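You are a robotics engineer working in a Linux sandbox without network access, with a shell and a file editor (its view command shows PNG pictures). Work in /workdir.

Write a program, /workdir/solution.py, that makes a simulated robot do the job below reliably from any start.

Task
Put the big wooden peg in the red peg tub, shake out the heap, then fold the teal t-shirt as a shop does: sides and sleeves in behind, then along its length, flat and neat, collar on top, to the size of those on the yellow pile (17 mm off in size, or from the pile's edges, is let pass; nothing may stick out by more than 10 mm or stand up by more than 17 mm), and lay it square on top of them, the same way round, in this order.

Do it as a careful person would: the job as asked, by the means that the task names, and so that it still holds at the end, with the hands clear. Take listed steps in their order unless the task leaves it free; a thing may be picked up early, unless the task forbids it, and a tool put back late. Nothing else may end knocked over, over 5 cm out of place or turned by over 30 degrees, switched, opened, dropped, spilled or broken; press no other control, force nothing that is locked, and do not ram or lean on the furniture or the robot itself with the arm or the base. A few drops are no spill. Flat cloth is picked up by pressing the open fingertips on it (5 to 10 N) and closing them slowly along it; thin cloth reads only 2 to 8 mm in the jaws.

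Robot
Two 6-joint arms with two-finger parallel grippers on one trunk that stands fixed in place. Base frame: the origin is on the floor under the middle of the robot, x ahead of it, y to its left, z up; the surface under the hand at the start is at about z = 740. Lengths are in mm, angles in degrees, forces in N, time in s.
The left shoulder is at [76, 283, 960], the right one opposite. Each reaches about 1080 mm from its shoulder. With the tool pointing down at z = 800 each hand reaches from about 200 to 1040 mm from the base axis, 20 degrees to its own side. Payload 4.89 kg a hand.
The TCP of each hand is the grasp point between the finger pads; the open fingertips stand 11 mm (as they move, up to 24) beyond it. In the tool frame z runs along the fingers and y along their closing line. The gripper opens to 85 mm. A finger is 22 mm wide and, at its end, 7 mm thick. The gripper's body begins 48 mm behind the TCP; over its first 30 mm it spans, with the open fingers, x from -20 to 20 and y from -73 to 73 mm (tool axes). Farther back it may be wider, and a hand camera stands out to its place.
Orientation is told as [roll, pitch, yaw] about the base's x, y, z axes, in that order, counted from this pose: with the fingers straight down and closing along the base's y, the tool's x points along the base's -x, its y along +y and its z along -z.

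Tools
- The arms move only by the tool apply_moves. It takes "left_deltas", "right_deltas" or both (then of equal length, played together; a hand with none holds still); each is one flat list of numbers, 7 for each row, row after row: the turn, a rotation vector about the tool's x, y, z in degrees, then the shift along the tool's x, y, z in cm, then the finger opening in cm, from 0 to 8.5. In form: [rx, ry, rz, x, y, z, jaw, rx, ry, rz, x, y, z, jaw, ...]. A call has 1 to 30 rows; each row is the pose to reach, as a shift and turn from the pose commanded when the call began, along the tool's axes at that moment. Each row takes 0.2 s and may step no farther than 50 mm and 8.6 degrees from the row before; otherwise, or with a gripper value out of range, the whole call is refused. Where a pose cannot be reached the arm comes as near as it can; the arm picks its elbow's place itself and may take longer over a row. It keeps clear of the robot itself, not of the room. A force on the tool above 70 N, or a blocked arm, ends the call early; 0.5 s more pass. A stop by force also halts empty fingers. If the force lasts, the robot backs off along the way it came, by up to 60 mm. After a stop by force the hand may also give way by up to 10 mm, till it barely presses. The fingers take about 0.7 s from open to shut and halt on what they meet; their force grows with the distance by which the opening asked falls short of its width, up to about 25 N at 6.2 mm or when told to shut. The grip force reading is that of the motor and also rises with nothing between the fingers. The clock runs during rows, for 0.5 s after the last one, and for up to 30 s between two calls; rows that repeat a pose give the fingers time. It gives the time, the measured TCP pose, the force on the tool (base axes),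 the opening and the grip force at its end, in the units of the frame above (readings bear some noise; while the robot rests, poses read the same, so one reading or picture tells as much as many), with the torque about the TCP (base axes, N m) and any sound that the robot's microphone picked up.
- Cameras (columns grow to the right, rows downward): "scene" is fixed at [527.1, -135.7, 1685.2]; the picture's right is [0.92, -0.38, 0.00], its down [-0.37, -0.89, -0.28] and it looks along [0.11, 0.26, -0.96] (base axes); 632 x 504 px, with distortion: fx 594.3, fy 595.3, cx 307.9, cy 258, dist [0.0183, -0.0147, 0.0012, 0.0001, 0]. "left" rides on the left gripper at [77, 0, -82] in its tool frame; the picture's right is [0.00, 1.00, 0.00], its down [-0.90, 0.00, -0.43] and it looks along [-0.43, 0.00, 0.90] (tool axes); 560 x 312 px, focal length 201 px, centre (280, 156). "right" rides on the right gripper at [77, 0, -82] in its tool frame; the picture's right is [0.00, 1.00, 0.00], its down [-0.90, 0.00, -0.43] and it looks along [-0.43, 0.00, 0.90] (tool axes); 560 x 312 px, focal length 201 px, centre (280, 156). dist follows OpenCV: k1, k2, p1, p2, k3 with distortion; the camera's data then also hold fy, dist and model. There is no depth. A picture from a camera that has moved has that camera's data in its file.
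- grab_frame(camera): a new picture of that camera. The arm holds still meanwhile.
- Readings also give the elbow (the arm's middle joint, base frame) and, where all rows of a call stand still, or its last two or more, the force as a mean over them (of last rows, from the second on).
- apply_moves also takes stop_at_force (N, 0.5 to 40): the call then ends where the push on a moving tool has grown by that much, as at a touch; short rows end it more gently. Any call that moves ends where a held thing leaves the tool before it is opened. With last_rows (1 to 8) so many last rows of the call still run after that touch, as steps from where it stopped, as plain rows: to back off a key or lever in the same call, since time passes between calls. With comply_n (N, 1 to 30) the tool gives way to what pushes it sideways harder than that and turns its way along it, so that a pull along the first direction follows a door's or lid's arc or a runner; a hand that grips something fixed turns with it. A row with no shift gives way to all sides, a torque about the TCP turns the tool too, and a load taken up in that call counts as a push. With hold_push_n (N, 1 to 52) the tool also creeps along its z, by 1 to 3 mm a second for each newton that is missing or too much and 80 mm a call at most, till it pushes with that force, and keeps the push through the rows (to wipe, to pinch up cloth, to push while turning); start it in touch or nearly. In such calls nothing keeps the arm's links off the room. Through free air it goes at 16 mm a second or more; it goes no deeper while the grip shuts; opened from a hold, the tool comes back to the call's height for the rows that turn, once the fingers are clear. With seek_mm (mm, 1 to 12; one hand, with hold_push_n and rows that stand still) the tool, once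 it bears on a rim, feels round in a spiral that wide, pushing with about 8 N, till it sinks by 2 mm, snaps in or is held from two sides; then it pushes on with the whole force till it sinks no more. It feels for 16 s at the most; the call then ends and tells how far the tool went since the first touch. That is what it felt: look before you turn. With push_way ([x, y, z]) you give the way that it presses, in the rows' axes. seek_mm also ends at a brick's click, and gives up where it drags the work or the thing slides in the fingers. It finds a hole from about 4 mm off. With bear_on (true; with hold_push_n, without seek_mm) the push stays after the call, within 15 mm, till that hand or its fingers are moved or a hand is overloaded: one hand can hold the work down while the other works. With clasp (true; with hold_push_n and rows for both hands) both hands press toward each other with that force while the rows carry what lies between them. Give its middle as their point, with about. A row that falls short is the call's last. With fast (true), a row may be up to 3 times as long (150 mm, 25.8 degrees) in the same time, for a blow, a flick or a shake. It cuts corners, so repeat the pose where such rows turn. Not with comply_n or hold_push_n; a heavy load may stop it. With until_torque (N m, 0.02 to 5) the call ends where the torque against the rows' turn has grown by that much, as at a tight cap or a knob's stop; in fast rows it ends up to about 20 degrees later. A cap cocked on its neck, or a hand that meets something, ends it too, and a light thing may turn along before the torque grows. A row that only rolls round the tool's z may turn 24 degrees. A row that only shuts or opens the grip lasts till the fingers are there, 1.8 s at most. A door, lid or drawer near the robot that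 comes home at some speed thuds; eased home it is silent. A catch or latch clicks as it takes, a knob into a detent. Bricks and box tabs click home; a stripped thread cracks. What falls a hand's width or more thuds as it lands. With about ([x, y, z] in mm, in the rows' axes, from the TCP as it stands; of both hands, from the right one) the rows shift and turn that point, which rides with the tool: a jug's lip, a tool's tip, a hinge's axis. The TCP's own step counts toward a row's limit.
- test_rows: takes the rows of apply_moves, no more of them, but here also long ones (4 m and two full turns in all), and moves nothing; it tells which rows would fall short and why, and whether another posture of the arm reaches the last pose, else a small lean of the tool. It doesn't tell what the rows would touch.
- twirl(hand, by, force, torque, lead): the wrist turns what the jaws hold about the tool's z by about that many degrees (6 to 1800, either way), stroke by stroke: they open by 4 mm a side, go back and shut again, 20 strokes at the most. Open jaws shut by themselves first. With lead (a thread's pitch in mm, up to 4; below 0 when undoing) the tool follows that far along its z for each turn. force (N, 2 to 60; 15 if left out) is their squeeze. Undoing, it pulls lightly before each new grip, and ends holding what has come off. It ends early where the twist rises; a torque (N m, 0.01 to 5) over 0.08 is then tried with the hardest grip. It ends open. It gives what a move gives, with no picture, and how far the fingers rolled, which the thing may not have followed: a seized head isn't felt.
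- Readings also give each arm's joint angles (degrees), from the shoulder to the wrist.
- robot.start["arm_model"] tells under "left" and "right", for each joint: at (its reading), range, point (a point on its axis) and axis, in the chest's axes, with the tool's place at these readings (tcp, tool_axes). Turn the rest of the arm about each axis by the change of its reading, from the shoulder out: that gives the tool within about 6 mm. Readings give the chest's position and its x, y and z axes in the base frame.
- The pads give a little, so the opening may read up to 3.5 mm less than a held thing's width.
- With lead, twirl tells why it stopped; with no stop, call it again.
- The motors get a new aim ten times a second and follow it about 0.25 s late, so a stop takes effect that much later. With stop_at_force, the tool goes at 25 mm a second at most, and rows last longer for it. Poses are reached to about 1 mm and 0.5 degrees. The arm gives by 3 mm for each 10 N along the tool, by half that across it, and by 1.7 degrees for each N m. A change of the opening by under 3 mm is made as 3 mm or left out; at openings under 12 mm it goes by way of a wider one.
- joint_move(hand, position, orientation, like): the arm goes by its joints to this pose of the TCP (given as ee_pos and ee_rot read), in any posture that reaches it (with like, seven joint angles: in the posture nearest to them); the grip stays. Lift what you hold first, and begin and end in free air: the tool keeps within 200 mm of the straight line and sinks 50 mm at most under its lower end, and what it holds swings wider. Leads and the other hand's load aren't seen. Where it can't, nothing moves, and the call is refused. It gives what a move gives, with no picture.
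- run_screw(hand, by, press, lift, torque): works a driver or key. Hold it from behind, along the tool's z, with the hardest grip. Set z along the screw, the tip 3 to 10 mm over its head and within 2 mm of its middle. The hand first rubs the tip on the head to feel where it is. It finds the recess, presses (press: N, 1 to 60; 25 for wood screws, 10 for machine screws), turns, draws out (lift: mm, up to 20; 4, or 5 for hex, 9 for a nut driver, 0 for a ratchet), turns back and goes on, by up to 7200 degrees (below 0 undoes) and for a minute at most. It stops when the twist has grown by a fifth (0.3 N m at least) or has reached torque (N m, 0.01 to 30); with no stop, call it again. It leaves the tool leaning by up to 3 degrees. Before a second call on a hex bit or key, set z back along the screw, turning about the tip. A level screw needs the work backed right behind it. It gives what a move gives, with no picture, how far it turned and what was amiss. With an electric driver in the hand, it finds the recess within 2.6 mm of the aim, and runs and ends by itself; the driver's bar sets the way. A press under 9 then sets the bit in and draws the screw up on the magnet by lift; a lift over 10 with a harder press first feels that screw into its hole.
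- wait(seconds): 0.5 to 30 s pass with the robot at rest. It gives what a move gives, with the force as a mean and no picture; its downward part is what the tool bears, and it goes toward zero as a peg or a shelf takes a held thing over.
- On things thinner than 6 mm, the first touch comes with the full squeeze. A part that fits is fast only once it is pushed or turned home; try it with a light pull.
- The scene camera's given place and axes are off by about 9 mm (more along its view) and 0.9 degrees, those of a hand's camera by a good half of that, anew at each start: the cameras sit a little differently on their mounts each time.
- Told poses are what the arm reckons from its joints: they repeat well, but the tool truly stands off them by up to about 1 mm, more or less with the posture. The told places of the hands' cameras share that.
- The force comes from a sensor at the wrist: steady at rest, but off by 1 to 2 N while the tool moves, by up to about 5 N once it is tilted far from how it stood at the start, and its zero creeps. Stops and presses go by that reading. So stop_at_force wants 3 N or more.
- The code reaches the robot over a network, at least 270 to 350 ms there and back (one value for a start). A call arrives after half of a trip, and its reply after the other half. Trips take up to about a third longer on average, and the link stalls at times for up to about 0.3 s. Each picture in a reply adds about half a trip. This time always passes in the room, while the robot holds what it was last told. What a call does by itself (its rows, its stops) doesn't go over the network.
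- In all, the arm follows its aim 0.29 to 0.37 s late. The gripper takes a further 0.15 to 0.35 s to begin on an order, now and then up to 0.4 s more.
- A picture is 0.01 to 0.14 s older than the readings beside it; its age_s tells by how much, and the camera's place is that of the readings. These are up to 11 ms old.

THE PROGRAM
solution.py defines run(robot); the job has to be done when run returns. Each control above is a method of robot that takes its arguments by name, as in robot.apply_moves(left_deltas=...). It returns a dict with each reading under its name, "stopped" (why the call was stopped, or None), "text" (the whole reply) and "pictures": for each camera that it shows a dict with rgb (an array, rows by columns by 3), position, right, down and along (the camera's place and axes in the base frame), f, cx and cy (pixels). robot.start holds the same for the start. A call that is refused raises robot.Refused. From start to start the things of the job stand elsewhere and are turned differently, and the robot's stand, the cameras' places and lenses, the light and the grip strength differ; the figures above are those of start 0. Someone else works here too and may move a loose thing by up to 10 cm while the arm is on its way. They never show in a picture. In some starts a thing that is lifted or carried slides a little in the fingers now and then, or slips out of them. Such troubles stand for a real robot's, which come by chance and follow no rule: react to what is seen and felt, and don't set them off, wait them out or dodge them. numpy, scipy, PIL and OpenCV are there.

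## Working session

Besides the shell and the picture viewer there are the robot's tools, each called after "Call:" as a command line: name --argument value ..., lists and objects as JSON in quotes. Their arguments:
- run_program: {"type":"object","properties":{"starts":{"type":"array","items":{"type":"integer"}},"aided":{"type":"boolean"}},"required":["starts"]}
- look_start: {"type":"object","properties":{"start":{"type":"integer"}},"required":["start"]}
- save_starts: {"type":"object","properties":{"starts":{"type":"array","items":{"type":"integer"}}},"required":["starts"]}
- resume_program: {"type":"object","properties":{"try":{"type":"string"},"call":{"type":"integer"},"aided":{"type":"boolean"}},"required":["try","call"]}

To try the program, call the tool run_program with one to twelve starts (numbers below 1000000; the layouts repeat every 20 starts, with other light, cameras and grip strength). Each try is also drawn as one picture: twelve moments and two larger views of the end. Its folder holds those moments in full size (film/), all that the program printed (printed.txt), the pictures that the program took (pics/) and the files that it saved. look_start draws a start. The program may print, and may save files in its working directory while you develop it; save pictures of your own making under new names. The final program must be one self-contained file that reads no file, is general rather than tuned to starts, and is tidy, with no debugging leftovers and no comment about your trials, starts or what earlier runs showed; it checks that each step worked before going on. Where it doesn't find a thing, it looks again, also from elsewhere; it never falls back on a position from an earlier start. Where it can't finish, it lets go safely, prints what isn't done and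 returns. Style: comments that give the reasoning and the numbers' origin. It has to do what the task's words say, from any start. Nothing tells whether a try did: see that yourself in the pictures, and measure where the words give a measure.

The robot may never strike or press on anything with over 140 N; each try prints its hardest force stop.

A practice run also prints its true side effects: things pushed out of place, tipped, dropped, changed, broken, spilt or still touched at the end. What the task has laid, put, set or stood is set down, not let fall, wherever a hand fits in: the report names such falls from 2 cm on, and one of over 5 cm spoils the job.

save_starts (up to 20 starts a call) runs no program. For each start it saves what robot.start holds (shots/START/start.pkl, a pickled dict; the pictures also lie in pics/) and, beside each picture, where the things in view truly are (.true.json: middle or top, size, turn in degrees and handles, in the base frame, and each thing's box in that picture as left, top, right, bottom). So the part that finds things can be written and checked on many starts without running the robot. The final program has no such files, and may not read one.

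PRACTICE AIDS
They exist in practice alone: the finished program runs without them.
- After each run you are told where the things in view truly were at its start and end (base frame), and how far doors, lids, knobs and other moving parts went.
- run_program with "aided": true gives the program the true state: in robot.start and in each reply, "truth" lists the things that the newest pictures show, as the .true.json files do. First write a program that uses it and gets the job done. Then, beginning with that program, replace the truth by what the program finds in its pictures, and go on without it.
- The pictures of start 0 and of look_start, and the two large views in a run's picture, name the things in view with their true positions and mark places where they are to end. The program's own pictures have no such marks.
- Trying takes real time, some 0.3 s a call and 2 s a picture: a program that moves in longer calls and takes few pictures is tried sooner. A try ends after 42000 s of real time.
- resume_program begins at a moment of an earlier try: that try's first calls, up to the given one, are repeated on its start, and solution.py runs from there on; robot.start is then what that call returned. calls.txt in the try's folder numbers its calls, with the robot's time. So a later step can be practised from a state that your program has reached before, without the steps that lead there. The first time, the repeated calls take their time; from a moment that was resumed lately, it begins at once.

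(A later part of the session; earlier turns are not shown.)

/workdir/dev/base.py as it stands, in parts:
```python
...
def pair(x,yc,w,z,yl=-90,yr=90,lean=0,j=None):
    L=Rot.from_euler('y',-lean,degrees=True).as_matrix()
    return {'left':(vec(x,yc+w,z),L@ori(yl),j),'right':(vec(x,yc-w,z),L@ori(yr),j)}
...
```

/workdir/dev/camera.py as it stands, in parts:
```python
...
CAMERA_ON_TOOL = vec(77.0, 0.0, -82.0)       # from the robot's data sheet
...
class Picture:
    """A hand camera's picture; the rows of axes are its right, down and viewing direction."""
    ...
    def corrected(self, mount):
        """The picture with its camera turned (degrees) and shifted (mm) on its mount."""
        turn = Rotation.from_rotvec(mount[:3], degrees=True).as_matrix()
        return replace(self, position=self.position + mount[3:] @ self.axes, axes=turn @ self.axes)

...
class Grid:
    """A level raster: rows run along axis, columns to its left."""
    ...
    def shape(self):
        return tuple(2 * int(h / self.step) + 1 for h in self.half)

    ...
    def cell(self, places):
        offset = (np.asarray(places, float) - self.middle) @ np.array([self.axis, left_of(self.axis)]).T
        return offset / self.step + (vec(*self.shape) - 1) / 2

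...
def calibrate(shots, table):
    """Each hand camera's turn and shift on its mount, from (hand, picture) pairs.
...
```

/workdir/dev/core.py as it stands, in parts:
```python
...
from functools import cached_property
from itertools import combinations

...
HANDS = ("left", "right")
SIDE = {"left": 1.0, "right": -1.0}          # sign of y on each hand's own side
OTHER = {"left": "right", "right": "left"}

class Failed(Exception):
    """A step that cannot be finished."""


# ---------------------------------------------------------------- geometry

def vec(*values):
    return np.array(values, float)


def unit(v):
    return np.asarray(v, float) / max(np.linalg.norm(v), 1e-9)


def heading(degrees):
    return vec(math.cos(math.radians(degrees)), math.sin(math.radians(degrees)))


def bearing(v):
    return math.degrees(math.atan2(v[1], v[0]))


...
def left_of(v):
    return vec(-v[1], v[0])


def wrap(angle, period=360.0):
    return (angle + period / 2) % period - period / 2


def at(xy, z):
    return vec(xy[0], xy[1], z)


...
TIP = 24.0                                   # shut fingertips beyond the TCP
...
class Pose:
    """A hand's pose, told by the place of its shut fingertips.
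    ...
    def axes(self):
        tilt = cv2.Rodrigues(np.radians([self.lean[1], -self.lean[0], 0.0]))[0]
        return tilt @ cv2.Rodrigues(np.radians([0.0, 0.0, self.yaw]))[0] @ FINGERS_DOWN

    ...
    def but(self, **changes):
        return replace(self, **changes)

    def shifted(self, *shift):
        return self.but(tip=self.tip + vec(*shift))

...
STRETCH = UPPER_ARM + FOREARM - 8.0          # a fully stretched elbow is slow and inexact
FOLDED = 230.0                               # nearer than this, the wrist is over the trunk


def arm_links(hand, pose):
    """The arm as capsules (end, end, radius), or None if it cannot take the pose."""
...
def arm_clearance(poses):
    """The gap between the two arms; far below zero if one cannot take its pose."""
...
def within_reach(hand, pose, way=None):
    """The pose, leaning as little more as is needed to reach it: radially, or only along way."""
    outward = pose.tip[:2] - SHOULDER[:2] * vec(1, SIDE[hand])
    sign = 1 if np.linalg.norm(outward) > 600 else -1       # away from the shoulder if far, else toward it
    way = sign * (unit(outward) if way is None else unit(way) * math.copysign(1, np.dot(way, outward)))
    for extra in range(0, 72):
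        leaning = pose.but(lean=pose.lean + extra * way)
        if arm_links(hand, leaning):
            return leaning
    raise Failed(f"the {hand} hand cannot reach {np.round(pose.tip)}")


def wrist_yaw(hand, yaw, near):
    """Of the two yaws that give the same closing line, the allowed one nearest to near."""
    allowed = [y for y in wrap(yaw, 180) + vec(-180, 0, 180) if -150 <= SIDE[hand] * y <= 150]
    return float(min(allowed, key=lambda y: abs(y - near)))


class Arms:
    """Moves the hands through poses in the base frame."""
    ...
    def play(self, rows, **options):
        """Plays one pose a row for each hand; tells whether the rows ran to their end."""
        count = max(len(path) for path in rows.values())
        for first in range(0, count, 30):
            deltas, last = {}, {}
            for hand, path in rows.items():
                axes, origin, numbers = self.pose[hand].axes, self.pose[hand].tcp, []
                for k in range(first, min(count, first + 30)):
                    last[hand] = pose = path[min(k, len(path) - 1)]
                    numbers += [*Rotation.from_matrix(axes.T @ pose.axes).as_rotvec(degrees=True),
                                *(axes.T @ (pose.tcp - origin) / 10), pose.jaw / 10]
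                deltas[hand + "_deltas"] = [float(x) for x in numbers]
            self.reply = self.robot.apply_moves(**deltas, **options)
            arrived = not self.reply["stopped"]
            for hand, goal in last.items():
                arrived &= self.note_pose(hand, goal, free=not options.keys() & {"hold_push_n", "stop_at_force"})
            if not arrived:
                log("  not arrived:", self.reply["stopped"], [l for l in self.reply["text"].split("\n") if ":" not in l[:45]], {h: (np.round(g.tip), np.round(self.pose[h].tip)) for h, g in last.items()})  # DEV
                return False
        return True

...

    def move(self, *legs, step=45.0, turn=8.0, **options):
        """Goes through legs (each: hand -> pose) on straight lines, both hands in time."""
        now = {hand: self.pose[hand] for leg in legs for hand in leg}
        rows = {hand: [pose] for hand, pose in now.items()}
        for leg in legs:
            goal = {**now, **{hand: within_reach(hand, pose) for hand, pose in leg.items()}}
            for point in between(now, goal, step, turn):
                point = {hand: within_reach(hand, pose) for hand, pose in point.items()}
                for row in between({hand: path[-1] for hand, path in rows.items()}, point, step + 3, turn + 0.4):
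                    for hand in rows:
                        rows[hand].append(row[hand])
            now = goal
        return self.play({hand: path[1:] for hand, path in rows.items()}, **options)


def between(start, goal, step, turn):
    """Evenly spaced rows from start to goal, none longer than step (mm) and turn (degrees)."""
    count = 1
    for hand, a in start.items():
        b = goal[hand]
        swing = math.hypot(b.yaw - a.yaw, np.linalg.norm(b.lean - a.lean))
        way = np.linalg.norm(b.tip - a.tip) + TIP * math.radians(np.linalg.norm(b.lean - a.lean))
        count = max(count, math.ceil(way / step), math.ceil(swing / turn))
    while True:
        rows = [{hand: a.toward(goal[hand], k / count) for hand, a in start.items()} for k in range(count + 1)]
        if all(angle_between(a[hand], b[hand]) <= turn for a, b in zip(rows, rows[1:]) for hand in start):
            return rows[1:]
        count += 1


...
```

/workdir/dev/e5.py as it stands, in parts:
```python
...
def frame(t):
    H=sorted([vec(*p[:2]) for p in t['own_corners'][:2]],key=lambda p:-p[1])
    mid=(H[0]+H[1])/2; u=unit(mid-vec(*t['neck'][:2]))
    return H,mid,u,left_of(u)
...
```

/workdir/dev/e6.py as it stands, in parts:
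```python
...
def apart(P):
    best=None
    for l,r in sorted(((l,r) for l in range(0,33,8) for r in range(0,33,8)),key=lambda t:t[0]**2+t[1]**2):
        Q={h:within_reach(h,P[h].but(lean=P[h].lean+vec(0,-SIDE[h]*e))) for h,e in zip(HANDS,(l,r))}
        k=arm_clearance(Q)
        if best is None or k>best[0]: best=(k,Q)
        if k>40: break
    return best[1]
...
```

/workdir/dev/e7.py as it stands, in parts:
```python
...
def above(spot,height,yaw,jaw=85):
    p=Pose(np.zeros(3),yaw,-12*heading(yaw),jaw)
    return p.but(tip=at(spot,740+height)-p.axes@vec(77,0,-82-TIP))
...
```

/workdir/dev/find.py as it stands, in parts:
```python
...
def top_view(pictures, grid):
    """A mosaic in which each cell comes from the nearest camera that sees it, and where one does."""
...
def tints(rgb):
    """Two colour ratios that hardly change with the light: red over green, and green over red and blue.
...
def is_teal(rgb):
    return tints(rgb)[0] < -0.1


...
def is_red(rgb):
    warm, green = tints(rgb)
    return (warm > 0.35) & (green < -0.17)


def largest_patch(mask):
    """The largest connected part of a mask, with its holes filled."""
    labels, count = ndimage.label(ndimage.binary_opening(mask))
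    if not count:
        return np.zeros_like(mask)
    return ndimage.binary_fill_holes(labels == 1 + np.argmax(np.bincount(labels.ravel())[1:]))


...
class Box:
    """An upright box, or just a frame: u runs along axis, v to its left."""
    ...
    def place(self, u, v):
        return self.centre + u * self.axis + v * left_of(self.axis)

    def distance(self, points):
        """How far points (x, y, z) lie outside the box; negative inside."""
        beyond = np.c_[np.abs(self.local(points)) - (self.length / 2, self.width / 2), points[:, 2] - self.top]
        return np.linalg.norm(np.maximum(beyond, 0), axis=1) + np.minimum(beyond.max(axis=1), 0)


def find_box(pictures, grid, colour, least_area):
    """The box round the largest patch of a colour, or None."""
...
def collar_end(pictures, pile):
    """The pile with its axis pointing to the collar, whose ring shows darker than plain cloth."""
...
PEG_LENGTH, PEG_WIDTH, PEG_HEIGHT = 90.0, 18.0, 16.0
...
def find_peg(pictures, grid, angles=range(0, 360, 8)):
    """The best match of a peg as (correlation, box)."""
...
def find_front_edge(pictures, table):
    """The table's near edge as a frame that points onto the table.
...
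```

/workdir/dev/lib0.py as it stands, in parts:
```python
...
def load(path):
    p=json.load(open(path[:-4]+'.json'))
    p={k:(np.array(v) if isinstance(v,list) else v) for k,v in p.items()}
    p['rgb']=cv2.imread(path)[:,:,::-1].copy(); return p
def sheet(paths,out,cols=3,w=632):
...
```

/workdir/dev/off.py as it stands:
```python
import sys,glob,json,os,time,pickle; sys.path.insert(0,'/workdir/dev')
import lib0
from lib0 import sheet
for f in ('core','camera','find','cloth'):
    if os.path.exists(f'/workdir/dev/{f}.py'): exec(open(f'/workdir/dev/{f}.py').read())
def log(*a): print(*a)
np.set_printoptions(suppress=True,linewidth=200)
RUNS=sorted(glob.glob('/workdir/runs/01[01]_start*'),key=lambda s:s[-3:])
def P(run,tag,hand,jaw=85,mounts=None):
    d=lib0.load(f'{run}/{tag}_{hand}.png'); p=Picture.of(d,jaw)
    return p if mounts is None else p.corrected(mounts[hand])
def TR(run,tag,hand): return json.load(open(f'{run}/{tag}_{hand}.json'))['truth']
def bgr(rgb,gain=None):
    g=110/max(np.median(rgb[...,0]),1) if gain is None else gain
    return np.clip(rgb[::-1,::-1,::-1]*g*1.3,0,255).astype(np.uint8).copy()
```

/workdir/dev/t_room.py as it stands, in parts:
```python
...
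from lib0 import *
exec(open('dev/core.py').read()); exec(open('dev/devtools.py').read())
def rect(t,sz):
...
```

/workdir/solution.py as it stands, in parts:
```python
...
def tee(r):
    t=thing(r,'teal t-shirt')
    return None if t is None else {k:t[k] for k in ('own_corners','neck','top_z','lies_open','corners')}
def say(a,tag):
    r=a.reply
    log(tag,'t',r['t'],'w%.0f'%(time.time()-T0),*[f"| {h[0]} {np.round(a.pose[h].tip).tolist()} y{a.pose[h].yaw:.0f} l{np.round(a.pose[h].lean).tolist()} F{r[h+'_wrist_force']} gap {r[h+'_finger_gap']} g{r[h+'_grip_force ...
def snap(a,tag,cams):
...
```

View /workdir/v/a.png

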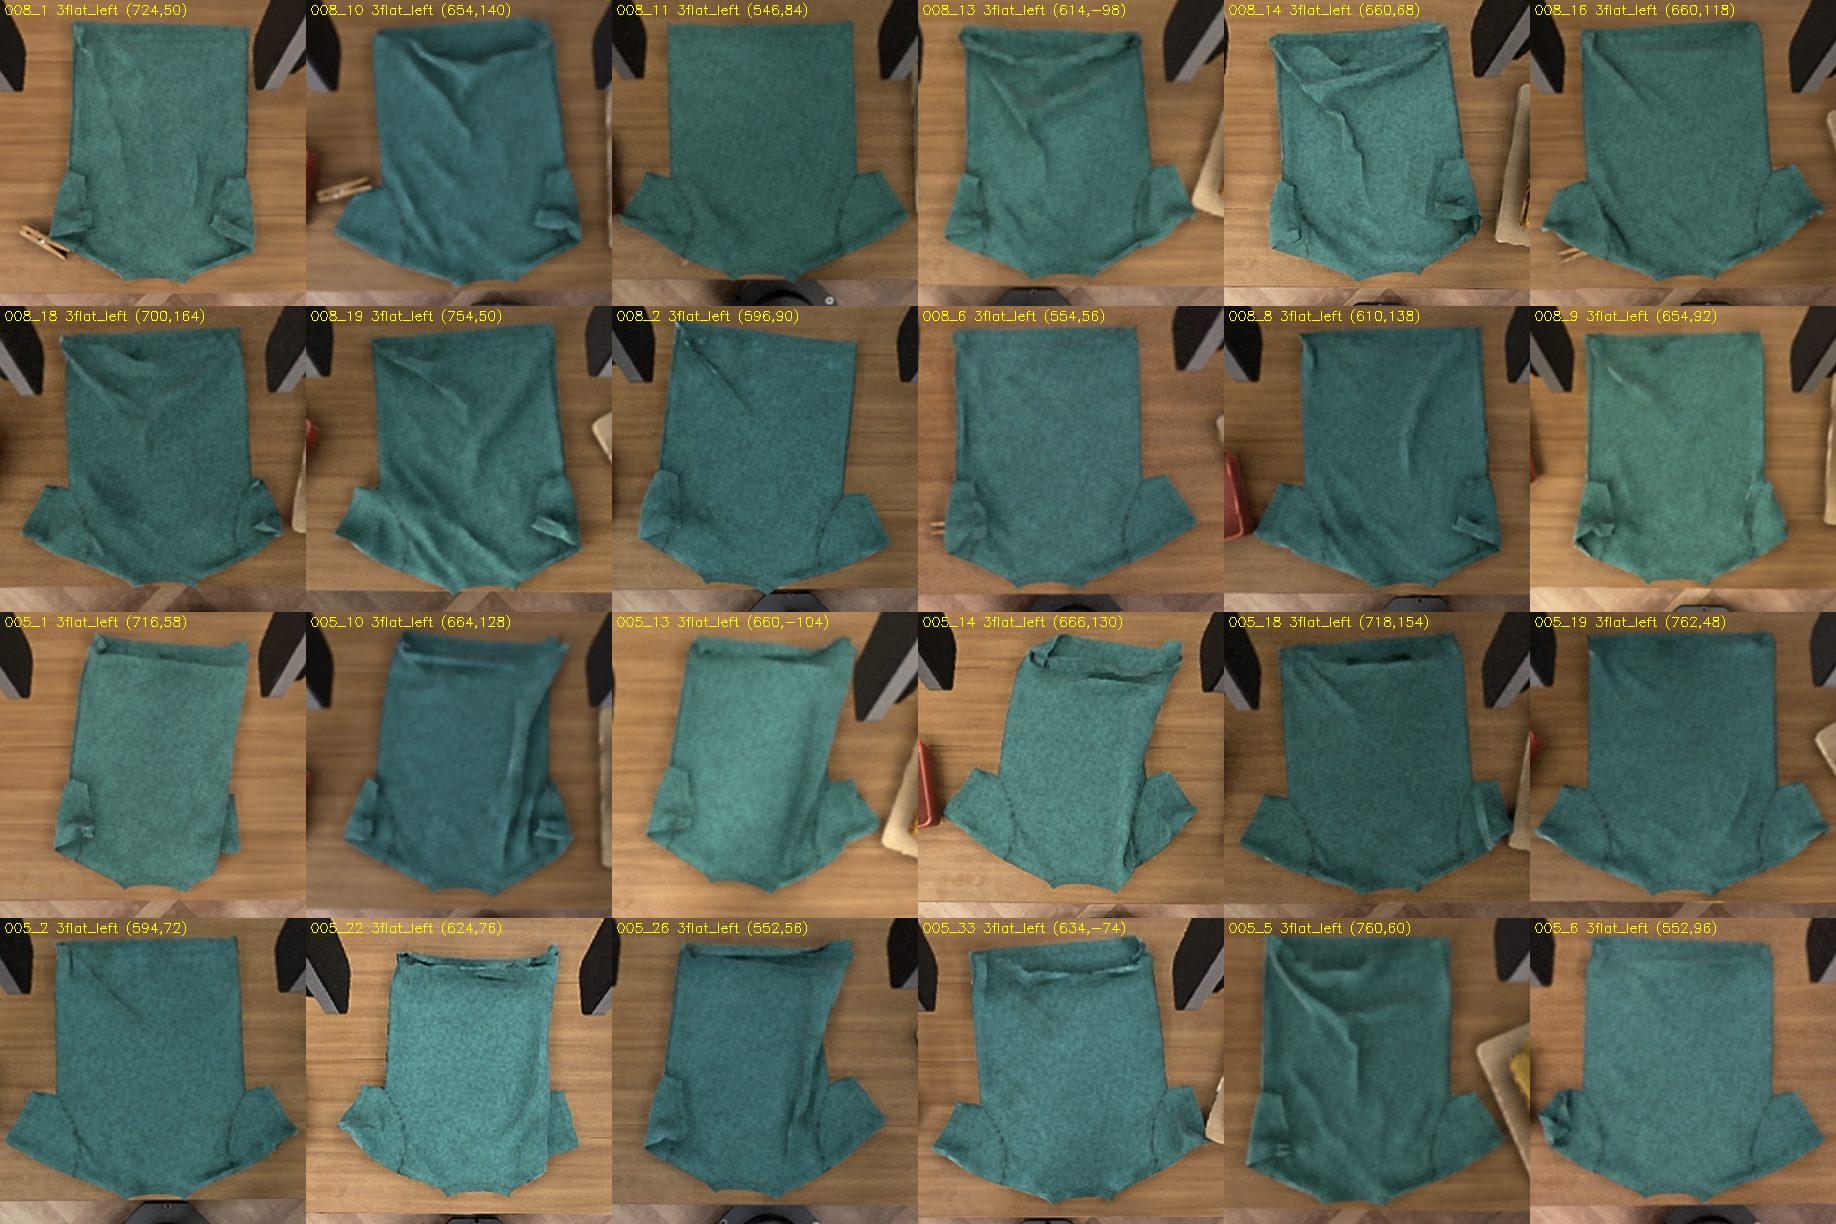

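```bash
cd /workdir && cat > dev/cloth.py <<'E'


# ---------------------------------------------------------------- reading the shirt

BODY_WIDTH, SHIRT_LENGTH, SLEEVE_SPAN = 302.0, 435.0, 470.0     # of the shirt lying flat


class Cloth:
    """The teal shirt's outline as seen from above."""

    def __init__(self, pictures, grid):
        self.grid = grid
        self.rgb, seen = top_view(pictures, grid)
        teal = is_teal(self.rgb) & seen
        self.mask = largest_patch(teal)
        self.area = self.mask.sum() * grid.step ** 2
        if not self.area:
            return
        self.print_area = (self.mask & ~teal).sum() * grid.step ** 2     # the cream print on its front
        self.whole = not (ndimage.binary_dilation(self.mask) & ~ndimage.binary_erosion(seen)).any()
        rim = cv2.findContours(self.mask.astype(np.uint8), cv2.RETR_EXTERNAL, cv2.CHAIN_APPROX_NONE)[0][0]
        rim = ndimage.gaussian_filter1d(grid.place(rim[:, 0, ::-1]), 1.0, axis=0, mode="wrap")
        way = np.r_[0, np.cumsum(np.linalg.norm(np.diff(rim, axis=0), axis=1))]
        self.points = np.stack([np.interp(np.arange(0, way[-1], 2.0), way, xy) for xy in rim.T], axis=1)
        self.middle = (self.points.min(axis=0) + self.points.max(axis=0)) / 2

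    def covers(self, places):
        cells = np.moveaxis(self.grid.cell(places), -1, 0)
        return ndimage.map_coordinates(self.mask, cells, order=0)

    def share(self, frame, us, vs):
        """Which part of a rectangle in a frame is covered."""
        u, v = np.meshgrid(np.arange(*us, 5.0), np.arange(*vs, 5.0))
        return self.covers(frame.place(u[..., None], v[..., None])).mean()

    def corners(self):
        """Outward corners as (place, direction, sharpness); a right angle has a sharpness of 15."""
        bulge = self.points - (np.roll(self.points, 11, axis=0) + np.roll(self.points, -11, axis=0)) / 2
        sharpness = np.linalg.norm(bulge, axis=1) * self.covers(self.points - bulge)
        peaks = (sharpness > 6) & (sharpness == ndimage.maximum_filter1d(sharpness, 21, mode="wrap"))
        return [(self.points[k], unit(bulge[k]), sharpness[k]) for k in np.flatnonzero(peaks)]

    def corner_pairs(self):
        """Pairs of corners, first those most likely to be ends of the shirt: sharp and far apart."""
        return sorted(combinations(self.corners(), 2),
                      key=lambda pair: -np.linalg.norm(pair[0][0] - pair[1][0]) - 4 * (pair[0][2] + pair[1][2]))

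    def hem(self):
        """The hem, if it lies open, as a frame that points to the collar.

        It is the straight edge between two corners behind which the cloth is one body wide.
        """
        best = (0.75, None)
        for (a, _, _), (b, _, _) in self.corner_pairs():
            width, axis = np.linalg.norm(a - b), left_of(unit(a - b))
            hem = Box((a + b) / 2, axis if axis @ (self.middle - a) > 0 else -axis, width=width)
            if 250 < width < 325 and hem.local(self.points)[:, 0].min() > -28:
                beside = max(self.share(hem, (20, 110), vs) for vs in ((-205, -175), (175, 205)))
                score = (min(self.share(hem, us, (-130, 131)) for us in ((18, 45), (45, 150)))
                         - beside - abs(width - 292) / 300)
                best = max(best, (score, hem), key=lambda entry: entry[0])
        return best[1]

    def neck(self, frame):
        """The middle between the collar's tips, given a frame whose u runs from the collar to the hem.

        The tips are the ends of the convex hull's edge that bridges the neck.
        """
        local = frame.local(self.points)
        hull = cv2.approxPolyDP(cv2.convexHull(local.astype(np.float32)), 1.5, True)[:, 0]
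        middle = (local[:, 0].min() + local[:, 0].max()) / 2
        for a, b in zip(hull, np.roll(hull, 1, axis=0)):
            if a[0] < middle and a[1] * b[1] <= 0 and 75 < np.linalg.norm(a - b) < 135:
                return frame.place(*(a + b) / 2)
        return None

    def edge(self, frame, side, start, end):
        """The outermost point (u, distance from the middle line) on one side, between two values of u."""
        local = frame.local(self.points) * (1, side)
        local = local[(local[:, 0] >= start) & (local[:, 0] <= end)]
        return local[np.argmax(local[:, 1])] if len(local) else vec(start, 0)

    def end(self, frame, v):
        """The largest u of the cloth, in a strip as wide as a finger."""
        local = frame.local(self.points)
        return local[np.abs(local[:, 1] - v) < 11, 0].max(initial=0)

    def flat_shirt(self, hem):
        """The shirt's frame, from the neck to the hem, if it lies spread out and face down."""
        neck = self.neck(Box(hem.centre, -hem.axis))
        if neck is None or self.print_area > 150:
            return None
        shirt = Box(neck, unit(hem.centre - neck), np.linalg.norm(hem.centre - neck))
        body = np.array([[self.edge(shirt, side, u, u + 10)[1] for side in (1, -1)] for u in range(210, 391, 30)])
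        shoulders = [self.edge(shirt, side, 40, 90)[1] for side in (1, -1)]
        log("flat?", round(shirt.length), body.round().T.tolist(), np.round(shoulders), round(bearing(shirt.axis), 1), round(bearing(-hem.axis), 1))  # DEV
        spread = (abs(shirt.length - SHIRT_LENGTH) < 30 and body.sum(axis=1).mean() > BODY_WIDTH - 14
                  and body.min() > BODY_WIDTH / 2 - 20 and min(shoulders) > BODY_WIDTH / 2 - 5)
        return shirt if spread else None
E
cat > dev/t_cloth.py <<'E'
from off import *
import re,ast
ims=[]
def draw(c,extra=()):
    im=bgr(c.rgb,1.0); H,W=im.shape[:2]
    px=lambda p:tuple(int(x) for x in (vec(H-1,W-1)-c.grid.cell(p))[::-1])
    for p,d,s in c.corners(): cv2.line(im,px(p),px(p+d*s),(0,255,255),1)
    for a,b in extra: cv2.line(im,px(a),px(b),(0,0,255),1)
    return im
for tag in sys.argv[1:]:
  for f in sorted(glob.glob(f'/workdir/runs/00[58]_*/{tag}_left.png')):
    d=lib0.load(f); p=Picture.of(d,85); p=replace(p,free=p.free*0+1)
    c=Cloth([p],Grid(vec(700,100),(450,450),743,3.0)); c=Cloth([p],Grid(c.middle,(260,260),743,2.0))
    h=c.hem(); name=f.split('/')[3][2:].replace('start','')
    print(name,'print %d'%c.print_area,None if h is None else round(h.width),end=' ')
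    s=c.flat_shirt(h) if h is not None and tag=='3flat' else None
    print('' if tag!='3flat' else '   ->'+str(s is not None),end='\n' if tag=='3flat' else '| ')
    ex=[] if h is None else [(h.place(0,-h.width/2),h.place(0,h.width/2))]
    if s: ex.append((s.centre,s.place(s.length,0)))
    im=draw(c,ex); cv2.putText(im,name,(3,12),0,0.4,(255,255,255),1); ims.append(im)
sheet(ims,'/workdir/v/a.png',8,235)
E
python3 dev/t_cloth.py 1pass1 3flat | paste -sd' ' | sed 's/ 5_/\n5_/g; s/ 8_/\n8_/g; s/\.0//g' | cut -c1-200
```

```text
5_1 print 712 295 |
5_10 print 412 300 |
5_13 print 664 295 |
5_14 print 3364 295 |
5_18 print 596 288 |
5_19 print 3068 302 |
5_2 print 236 297 |
5_22 print 532 292 |
5_26 print 2488 307 |
5_33 print 560 284 |
5_5 print 96 298 |
5_6 print 148 305 |
8_1 print 772 287 |
8_10 print 372 279 |
8_11 print 2680 297 |
8_13 print 532 288 |
8_14 print 724 282 |
8_16 print 2736 286 |
8_18 print 604 283 |
8_19 print 456 269 |
8_2 print 2572 301 |
8_6 print 232 309 |
8_8 print 2996 289 |
8_9 print 1724 281 |
5_1 print 0 251 flat? 422 [[155, 153, 151, 149, 147, 142, 135], [115, 118, 121, 124, 128, 131, 132]] [174. 138.] -3.7 -2.5    ->False
5_10 print 0 274 flat? 430 [[166, 166, 165, 163, 161, 159, 153], [124, 121, 119, 116, 114, 115, 127]] [210. 163.] -4.9 -4.5    ->False
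5_13 print 0 253    ->False
5_14 print 0 None    ->False
5_18 print 0 289 flat? 425 [[155, 154, 154, 153, 152, 149, 149], [156, 156, 156, 157, 158, 158, 158]] [224. 217.] 5.3 5.5    ->True
5_19 print 0 301 flat? 438 [[157, 157, 157, 156, 156, 156, 154], [161, 159, 159, 160, 160, 158, 158]] [219. 219.] 0.4 1    ->True
5_2 print 0 302 flat? 436 [[158, 157, 156, 157, 156, 155, 154], [158, 157, 156, 157, 156, 157, 155]] [223. 219.] 1.9 1.6    ->True
5_22 print 0 262 flat? 416 [[155, 153, 151, 149, 148, 145, 135], [121, 119, 119, 123, 127, 133, 136]] [204. 169.] 0 2.7    ->False
5_26 print 0 282 flat? 426 [[154, 152, 152, 149, 149, 147, 143], [164, 113, 108, 114, 123, 132, 141]] [179. 178.] -4.4 1.4    ->False
5_33 print 0 284 flat? 432 [[151, 150, 150, 149, 149, 148, 143], [163, 163, 165, 164, 162, 161, 161]] [207. 223.] 6.2 5.1    ->True
5_5 print 0 304 flat? 450 [[157, 156, 156, 156, 157, 157, 156], [159, 159, 158, 158, 159, 159, 155]] [181. 225.] -0.8 -1.2    ->True
5_6 print 0 296 flat? 431 [[156, 157, 155, 156, 157, 158, 154], [160, 160, 159, 158, 157, 158, 156]] [213. 232.] -1.4 -2.2    ->True
8_1 print 0 293 flat? 430 [[148, 148, 147, 146, 146, 145, 146], [148, 150, 149, 148, 148, 148, 147]] [180. 166.] -1.2 -1.8    ->True
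8_10 print 0 285 flat? 433 [[158, 157, 156, 156, 156, 155, 153], [155, 155, 154, 154, 154, 154, 155]] [217. 168.] 5.8 4.2    ->True
8_11 print 0 307 flat? 435 [[153, 154, 154, 154, 154, 155, 155], [159, 160, 158, 158, 158, 157, 157]] [208. 226.] 0.6 1.3    ->True
8_13 print 0 298 flat? 414 [[151, 150, 147, 146, 146, 145, 145], [156, 155, 153, 154, 152, 151, 151]] [195. 211.] 2.8 -1.2    ->True
8_14 print 0 295 flat? 415 [[154, 152, 150, 148, 148, 145, 144], [151, 151, 150, 150, 150, 150, 150]] [192. 168.] 7.4 3.7    ->True
8_16 print 0 291 flat? 426 [[154, 155, 155, 153, 153, 151, 151], [154, 154, 154, 154, 153, 153, 153]] [211. 217.] 3.6 3.2    ->True
8_18 print 0 297 flat? 427 [[150, 150, 149, 149, 147, 143, 143], [155, 157, 158, 158, 156, 155, 153]] [214. 203.] 3.4 3.5    ->True
8_19 print 0 302 flat? 439 [[160, 157, 156, 156, 155, 154, 152], [154, 153, 153, 152, 153, 153, 154]] [206. 169.] 4.9 5.2    ->True
8_2 print 0 304 flat? 437 [[155, 154, 154, 154, 154, 153, 153], [158, 158, 159, 158, 158, 157, 156]] [177. 228.] -6.5 -7.3    ->True
8_6 print 0 303 flat? 432 [[152, 149, 149, 149, 150, 150, 149], [160, 159, 159, 160, 159, 158, 157]] [173. 230.] 0.8 1.6    ->True
8_8 print 0 300 flat? 432 [[158, 157, 157, 156, 156, 155, 153], [153, 153, 152, 151, 151, 152, 152]] [231. 167.] 2.9 2.3    ->True
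8_9 print 0 287 flat? 419 [[146, 146, 143, 142, 144, 145, 144], [152, 153, 153, 154, 155, 153, 153]] [171. 188.] 1.3 1.3    ->True
```

View /workdir/v/a.png

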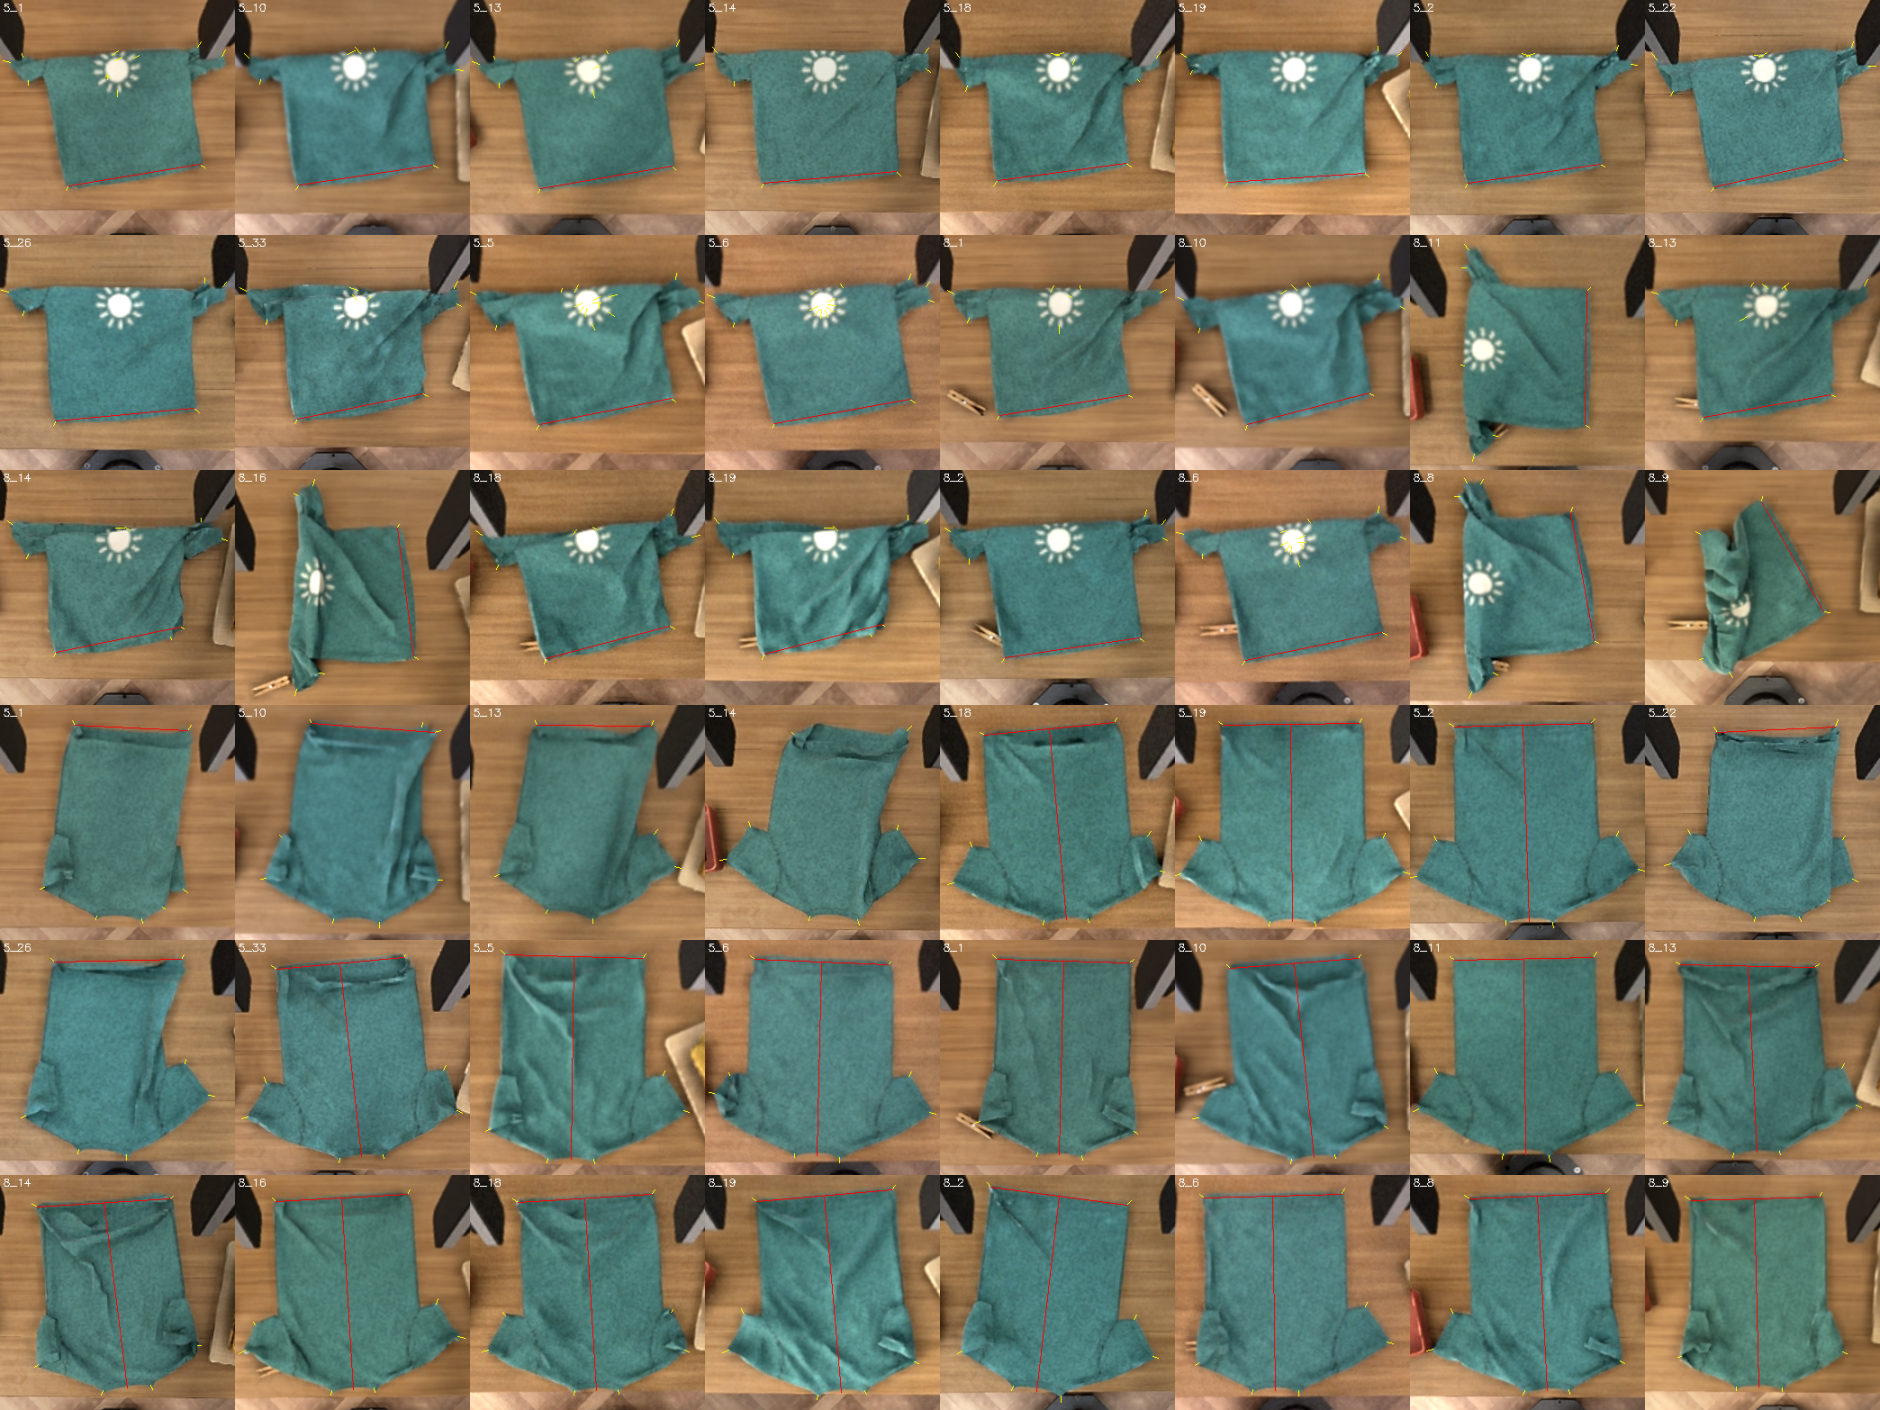

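```bash
cd /workdir && python3 - <<'E'
s=open('dev/cloth.py').read()
s=s.replace('''        teal = is_teal(self.rgb) & seen
        self.mask = largest_patch(teal)
        self.area = self.mask.sum() * grid.step ** 2
        if not self.area:
            return
        self.print_area = (self.mask & ~teal).sum() * grid.step ** 2     # the cream print on its front
''','''        teal = is_teal(self.rgb) & seen
        self.area = teal.sum() * grid.step ** 2
        if self.area < 5000:
            self.area = 0
            return
        # The cream sun on its front, 44 mm across, is what is pale and has teal round it.
        radius = 24 / grid.step
        amid = ndimage.distance_transform_edt(ndimage.distance_transform_edt(~teal) < radius) > radius + 1
        light = self.rgb.sum(axis=2)
        sun = amid & ~teal & (tints(self.rgb)[0] < 0.17) & (light > 1.3 * np.median(light[teal]))
        self.mask = largest_patch(teal | sun)
        self.print_area = (sun & self.mask).sum() * grid.step ** 2
''').replace("self.print_area > 150","self.print_area > PRINT_AREA / 5").replace('''BODY_WIDTH, SHIRT_LENGTH, SLEEVE_SPAN = 302.0, 435.0, 470.0     # of the shirt lying flat
''','''BODY_WIDTH, SHIRT_LENGTH, SLEEVE_SPAN = 306.0, 435.0, 470.0     # of the shirt lying flat
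PRINT_AREA = 2600.0
''')
open('dev/cloth.py','w').write(s)

s=open('dev/core.py').read()
s=s.replace('''class Failed(Exception):
    """A step that cannot be finished."""
''','''class Failed(Exception):
    """A step that cannot be finished."""


class Mishap(Failed):
    """The shirt did not do as meant; it can be spread out and folded anew."""
''')
s=s.replace('''        raise Failed(f"the {hand}''','''        raise Mishap(f"the {hand}''').replace('''    raise Failed(f"the {hand} hand cannot reach''','''    raise Mishap(f"the {hand} hand cannot reach''')
s=s.replace('''FOLDED = 230.0                               # nearer than this, the wrist is over the trunk
''','''FOLDED = 230.0                               # nearer than this, the wrist is over the trunk
ARM_GAP = 58.0                               # the robot stops arms that are 45 mm apart by this model
''')
s=s.replace('''def wrist_yaw(hand, yaw, near):
    """Of the two yaws that give the same closing line, the allowed one nearest to near."""
    allowed = [y for y in wrap(yaw, 180) + vec(-180, 0, 180) if -150 <= SIDE[hand] * y <= 150]
    return float(min(allowed, key=lambda y: abs(y - near)))
''','''def keep_apart(poses):
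    """Both hands' poses, leaning away from each other as little as keeps the arms apart."""
    best = (-np.inf, None)
    for leans in sorted(product(range(0, 36, 7), repeat=2), key=np.linalg.norm):
        leaning = {hand: within_reach(hand, poses[hand].but(lean=poses[hand].lean + vec(0, -SIDE[hand] * lean)))
                   for hand, lean in zip(HANDS, leans)}
        best = max(best, (arm_clearance(leaning), leaning), key=lambda entry: entry[0])
        if best[0] > ARM_GAP:
            break
    return best[1]


def wrist_yaw(yaw, near, turn=0.0):
    """Of the yaws that give the same closing line, the one nearest to near that the wrist can take and turn on from."""
    yaws = wrap(yaw, 180) + vec(-180, 0, 180)
    return float(min(yaws, key=lambda y: abs(y - near) + 20 * max(0, abs(y) - 135, abs(y + turn) - 135)))


def hand_points(pose):
    """Corners of the fingers, the gripper's body and the camera: (behind the tips, x, y) in tool axes."""
    finger = pose.jaw / 2
    corners = [(x * a, y * b, -back) for a in (1, -1) for b in (1, -1)
               for back, x, y in ((4, 11, finger + 7), (20, 11, finger + 10), (38, 13, finger + 16),
                                  (55, 15, finger + 30), (72, 20, 70))]
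    corners += [(97, y, -back) for y in (-22, 22) for back in (90, 120)]
    return pose.tip + np.array(corners) @ pose.axes.T
''')
i=s.index('    def move(self, *legs'); j=s.index('def between(')
s=s[:i]+'''    def rows(self, legs, step=45.0, turn=8.0):
        """Rows through legs (each: hand -> pose) on straight lines, both hands in time."""
        now = {hand: self.pose[hand] for leg in legs for hand in leg}
        rows = {hand: [pose] for hand, pose in now.items()}
        for leg in legs:
            goal = {**now, **{hand: within_reach(hand, pose) for hand, pose in leg.items()}}
            for point in between(now, goal, step, turn):
                point = {hand: within_reach(hand, pose) for hand, pose in point.items()}
                for row in between({hand: path[-1] for hand, path in rows.items()}, point, step + 3, turn + 0.4):
                    for hand in rows:
                        rows[hand].append(row[hand])
            now = goal
        return {hand: path[1:] for hand, path in rows.items()}

    def move(self, *legs, step=45.0, turn=8.0, **options):
        return self.play(self.rows(legs, step, turn), **options)

    def travel(self, goal, *then):
        """Goes through free air to goal, by a way that keeps the arms apart, and on through further legs."""
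        now = dict(self.pose)
        goal = {**now, **{hand: within_reach(hand, pose) for hand, pose in goal.items()}}
        wide = lambda poses: {hand: pose.shifted(-40, SIDE[hand] * 130, 0) for hand, pose in poses.items()}
        enough = min(ARM_GAP, arm_clearance(now), arm_clearance(goal)) - 4
        best = (-np.inf, None)
        for route in ([goal], *([{hand: goal[hand]}, goal] for hand in HANDS), [wide(now), wide(goal), goal]):
            rows = self.rows(route)
            gap = min(arm_clearance(dict(zip(rows, row))) for row in zip(*rows.values()))
            best = max(best, (gap, route), key=lambda entry: entry[0])
            if gap >= enough:
                break
        return self.move(*best[1], *then)


'''+s[j:]
s=s.replace("from itertools import combinations","from itertools import combinations, product")
open('dev/core.py','w').write(s)
E
cat > dev/job.py <<'E'


# ---------------------------------------------------------------- the job

@dataclass(frozen=True)
class Grip:
    """Where cloth is pinched: the inner finger stays at spot, the outer one comes in from outward."""
    spot: np.ndarray
    outward: np.ndarray
    jaw: float
    near: float                              # the yaw to keep near to
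    turn: float = 0.0                        # how far the hand will turn with the cloth


@dataclass(frozen=True)
class Span:
    """Both hands holding one edge of the cloth; facing is square to it, with the left hand on the left."""
    middle: np.ndarray
    facing: float
    half: float
    yaw: dict                                # of each hand, counted from facing

    @classmethod
    def of(cls, poses, facing=0.0):
        across = (poses["left"].tip - poses["right"].tip)[:2]
        facing += wrap(bearing(across) - 90 - facing)
        return cls((poses["left"].tip + poses["right"].tip)[:2] / 2, facing, np.linalg.norm(across) / 2,
                   {hand: pose.yaw - facing for hand, pose in poses.items()})

    def poses(self, middle, z, facing=None, lean=0.0):
        facing = self.facing if facing is None else facing
        return keep_apart({hand: Pose(at(middle + left_of(heading(facing)) * SIDE[hand] * self.half, z),
                                      float(np.clip(facing + self.yaw[hand], -140, 140)), heading(facing) * lean, 0.0)
                           for hand in HANDS})


# Poses of the left hand (x, y, height over the table, yaw, lean); the right hand mirrors them.
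# The first four turn the cameras widely, which their calibration needs.
SURVEY = [(600, 330, 300, 80, (0, -10)), (560, 260, 360, 0, (-10, 0)),
          (620, 200, 210, -45, (-15, 10)), (620, 200, 320, -90, (0, 0))]
OTHER_VIEWS = [(560, 160, 380, 0, (-10, 0)), (520, 420, 300, 0, (-10, 0)), (760, 260, 380, 0, (5, 0))]
CLOTH_IN_JAWS = 0.8                          # cloth reads 2 to 8 mm, empty jaws 0


class Job:
    def __init__(self, robot):
        self.robot, self.arms = robot, Arms(robot)
        self.mount = {hand: np.zeros(6) for hand in HANDS}
        self.table = 740.0                   # as told; felt before it matters
        self.edge = self.tub = self.pile = self.peg = self.heap = self.bench = None

    # ------------------------------------------------------------ looking and feeling

    def picture(self, hand):
        data = self.robot.grab_frame(camera=hand)["pictures"][hand]
        keep(self, hand, data)  # DEV
        return Picture.of(data, self.arms.gap(hand)).corrected(self.mount[hand])

    def overview(self, x, y, height, yaw, lean):
        self.arms.travel({hand: Pose(vec(x, SIDE[hand] * y, self.table + height), SIDE[hand] * yaw,
                                     vec(lean[0], SIDE[hand] * lean[1])) for hand in HANDS})
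        return [self.picture(hand) for hand in HANDS]

    def search(self, name, find, pictures=()):
        """What find makes of the pictures, or else of new ones from elsewhere."""
        for view in (None, *OTHER_VIEWS):
            found = find(self.overview(*view) if view else pictures) if view or pictures else None
            if found is not None:
                return found
        raise Failed(f"the {name} is nowhere to be seen")

    def whole_table(self, height, step=3.0):
        return Grid(self.edge.place(300, 0), (290, 720), self.table + height, step, self.edge.axis)

    def aside(self, hand, spot):
        """Where a hand waits while the other one works at spot."""
        y = SIDE[hand] * max(SIDE[hand] * spot[1] + 400, 150)
        return Pose(vec(520, y, self.table + 230), float(np.clip(self.arms.pose[hand].yaw, -90, 90)))

    def look_down(self, hand, spot, height, yaw):
        """A picture from straight above spot. Leaning back by 12 degrees puts the fingers out of its way."""
        pose = Pose(np.zeros(3), yaw, -12 * heading(yaw))
        pose = pose.but(tip=at(spot, self.table + height) - pose.axes @ (CAMERA_ON_TOOL - vec(0, 0, TIP)))
        self.arms.travel({hand: pose, OTHER[hand]: self.aside(OTHER[hand], spot)})
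        return [self.picture(hand)]

    def feel_height(self, hand, spot, above):
        """The height of the surface at spot, felt with shut fingers from a height that is surely above it."""
        pose = Pose(at(spot, above), self.arms.pose[hand].yaw, jaw=0.0)
        self.arms.travel({hand: pose.shifted(0, 0, 90), OTHER[hand]: self.aside(OTHER[hand], spot)}, {hand: pose})
        self.arms.move({hand: pose.shifted(0, 0, -75)}, step=5, stop_at_force=4)
        touched, height = self.arms.reply["stopped"], self.arms.pose[hand].tip[2]
        self.arms.move({hand: pose.shifted(0, 0, 90)})
        if not touched:
            raise Failed("nothing is felt where a surface was seen")
        return height

    def survey(self):
        """Calibrates the hand cameras, finds all things and feels the table's and the pile's height."""
        shots = [(hand, Picture.of(self.robot.start["pictures"][hand], self.arms.gap(hand))) for hand in HANDS]
        for view in SURVEY:
            shots += zip(HANDS, self.overview(*view))
        self.mount = calibrate(shots, self.table)
        pictures = [picture.corrected(self.mount[hand]) for hand, picture in shots]
        self.edge = find_front_edge(pictures, self.table)
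        self.tub = self.search("tub", self.tub_in, pictures)
        self.pile = self.search("yellow pile", self.pile_in, pictures)
        self.peg = self.search("peg", self.peg_in, pictures)
        self.heap = self.search("teal shirt", self.shirt_in, pictures)
        spots = np.array([at(self.edge.place(u, v), 0) for u in range(50, 201, 25) for v in range(0, 351, 25)])
        room = np.min([box.distance(spots) for box in (self.tub, self.pile, self.peg, self.heap)], axis=0)
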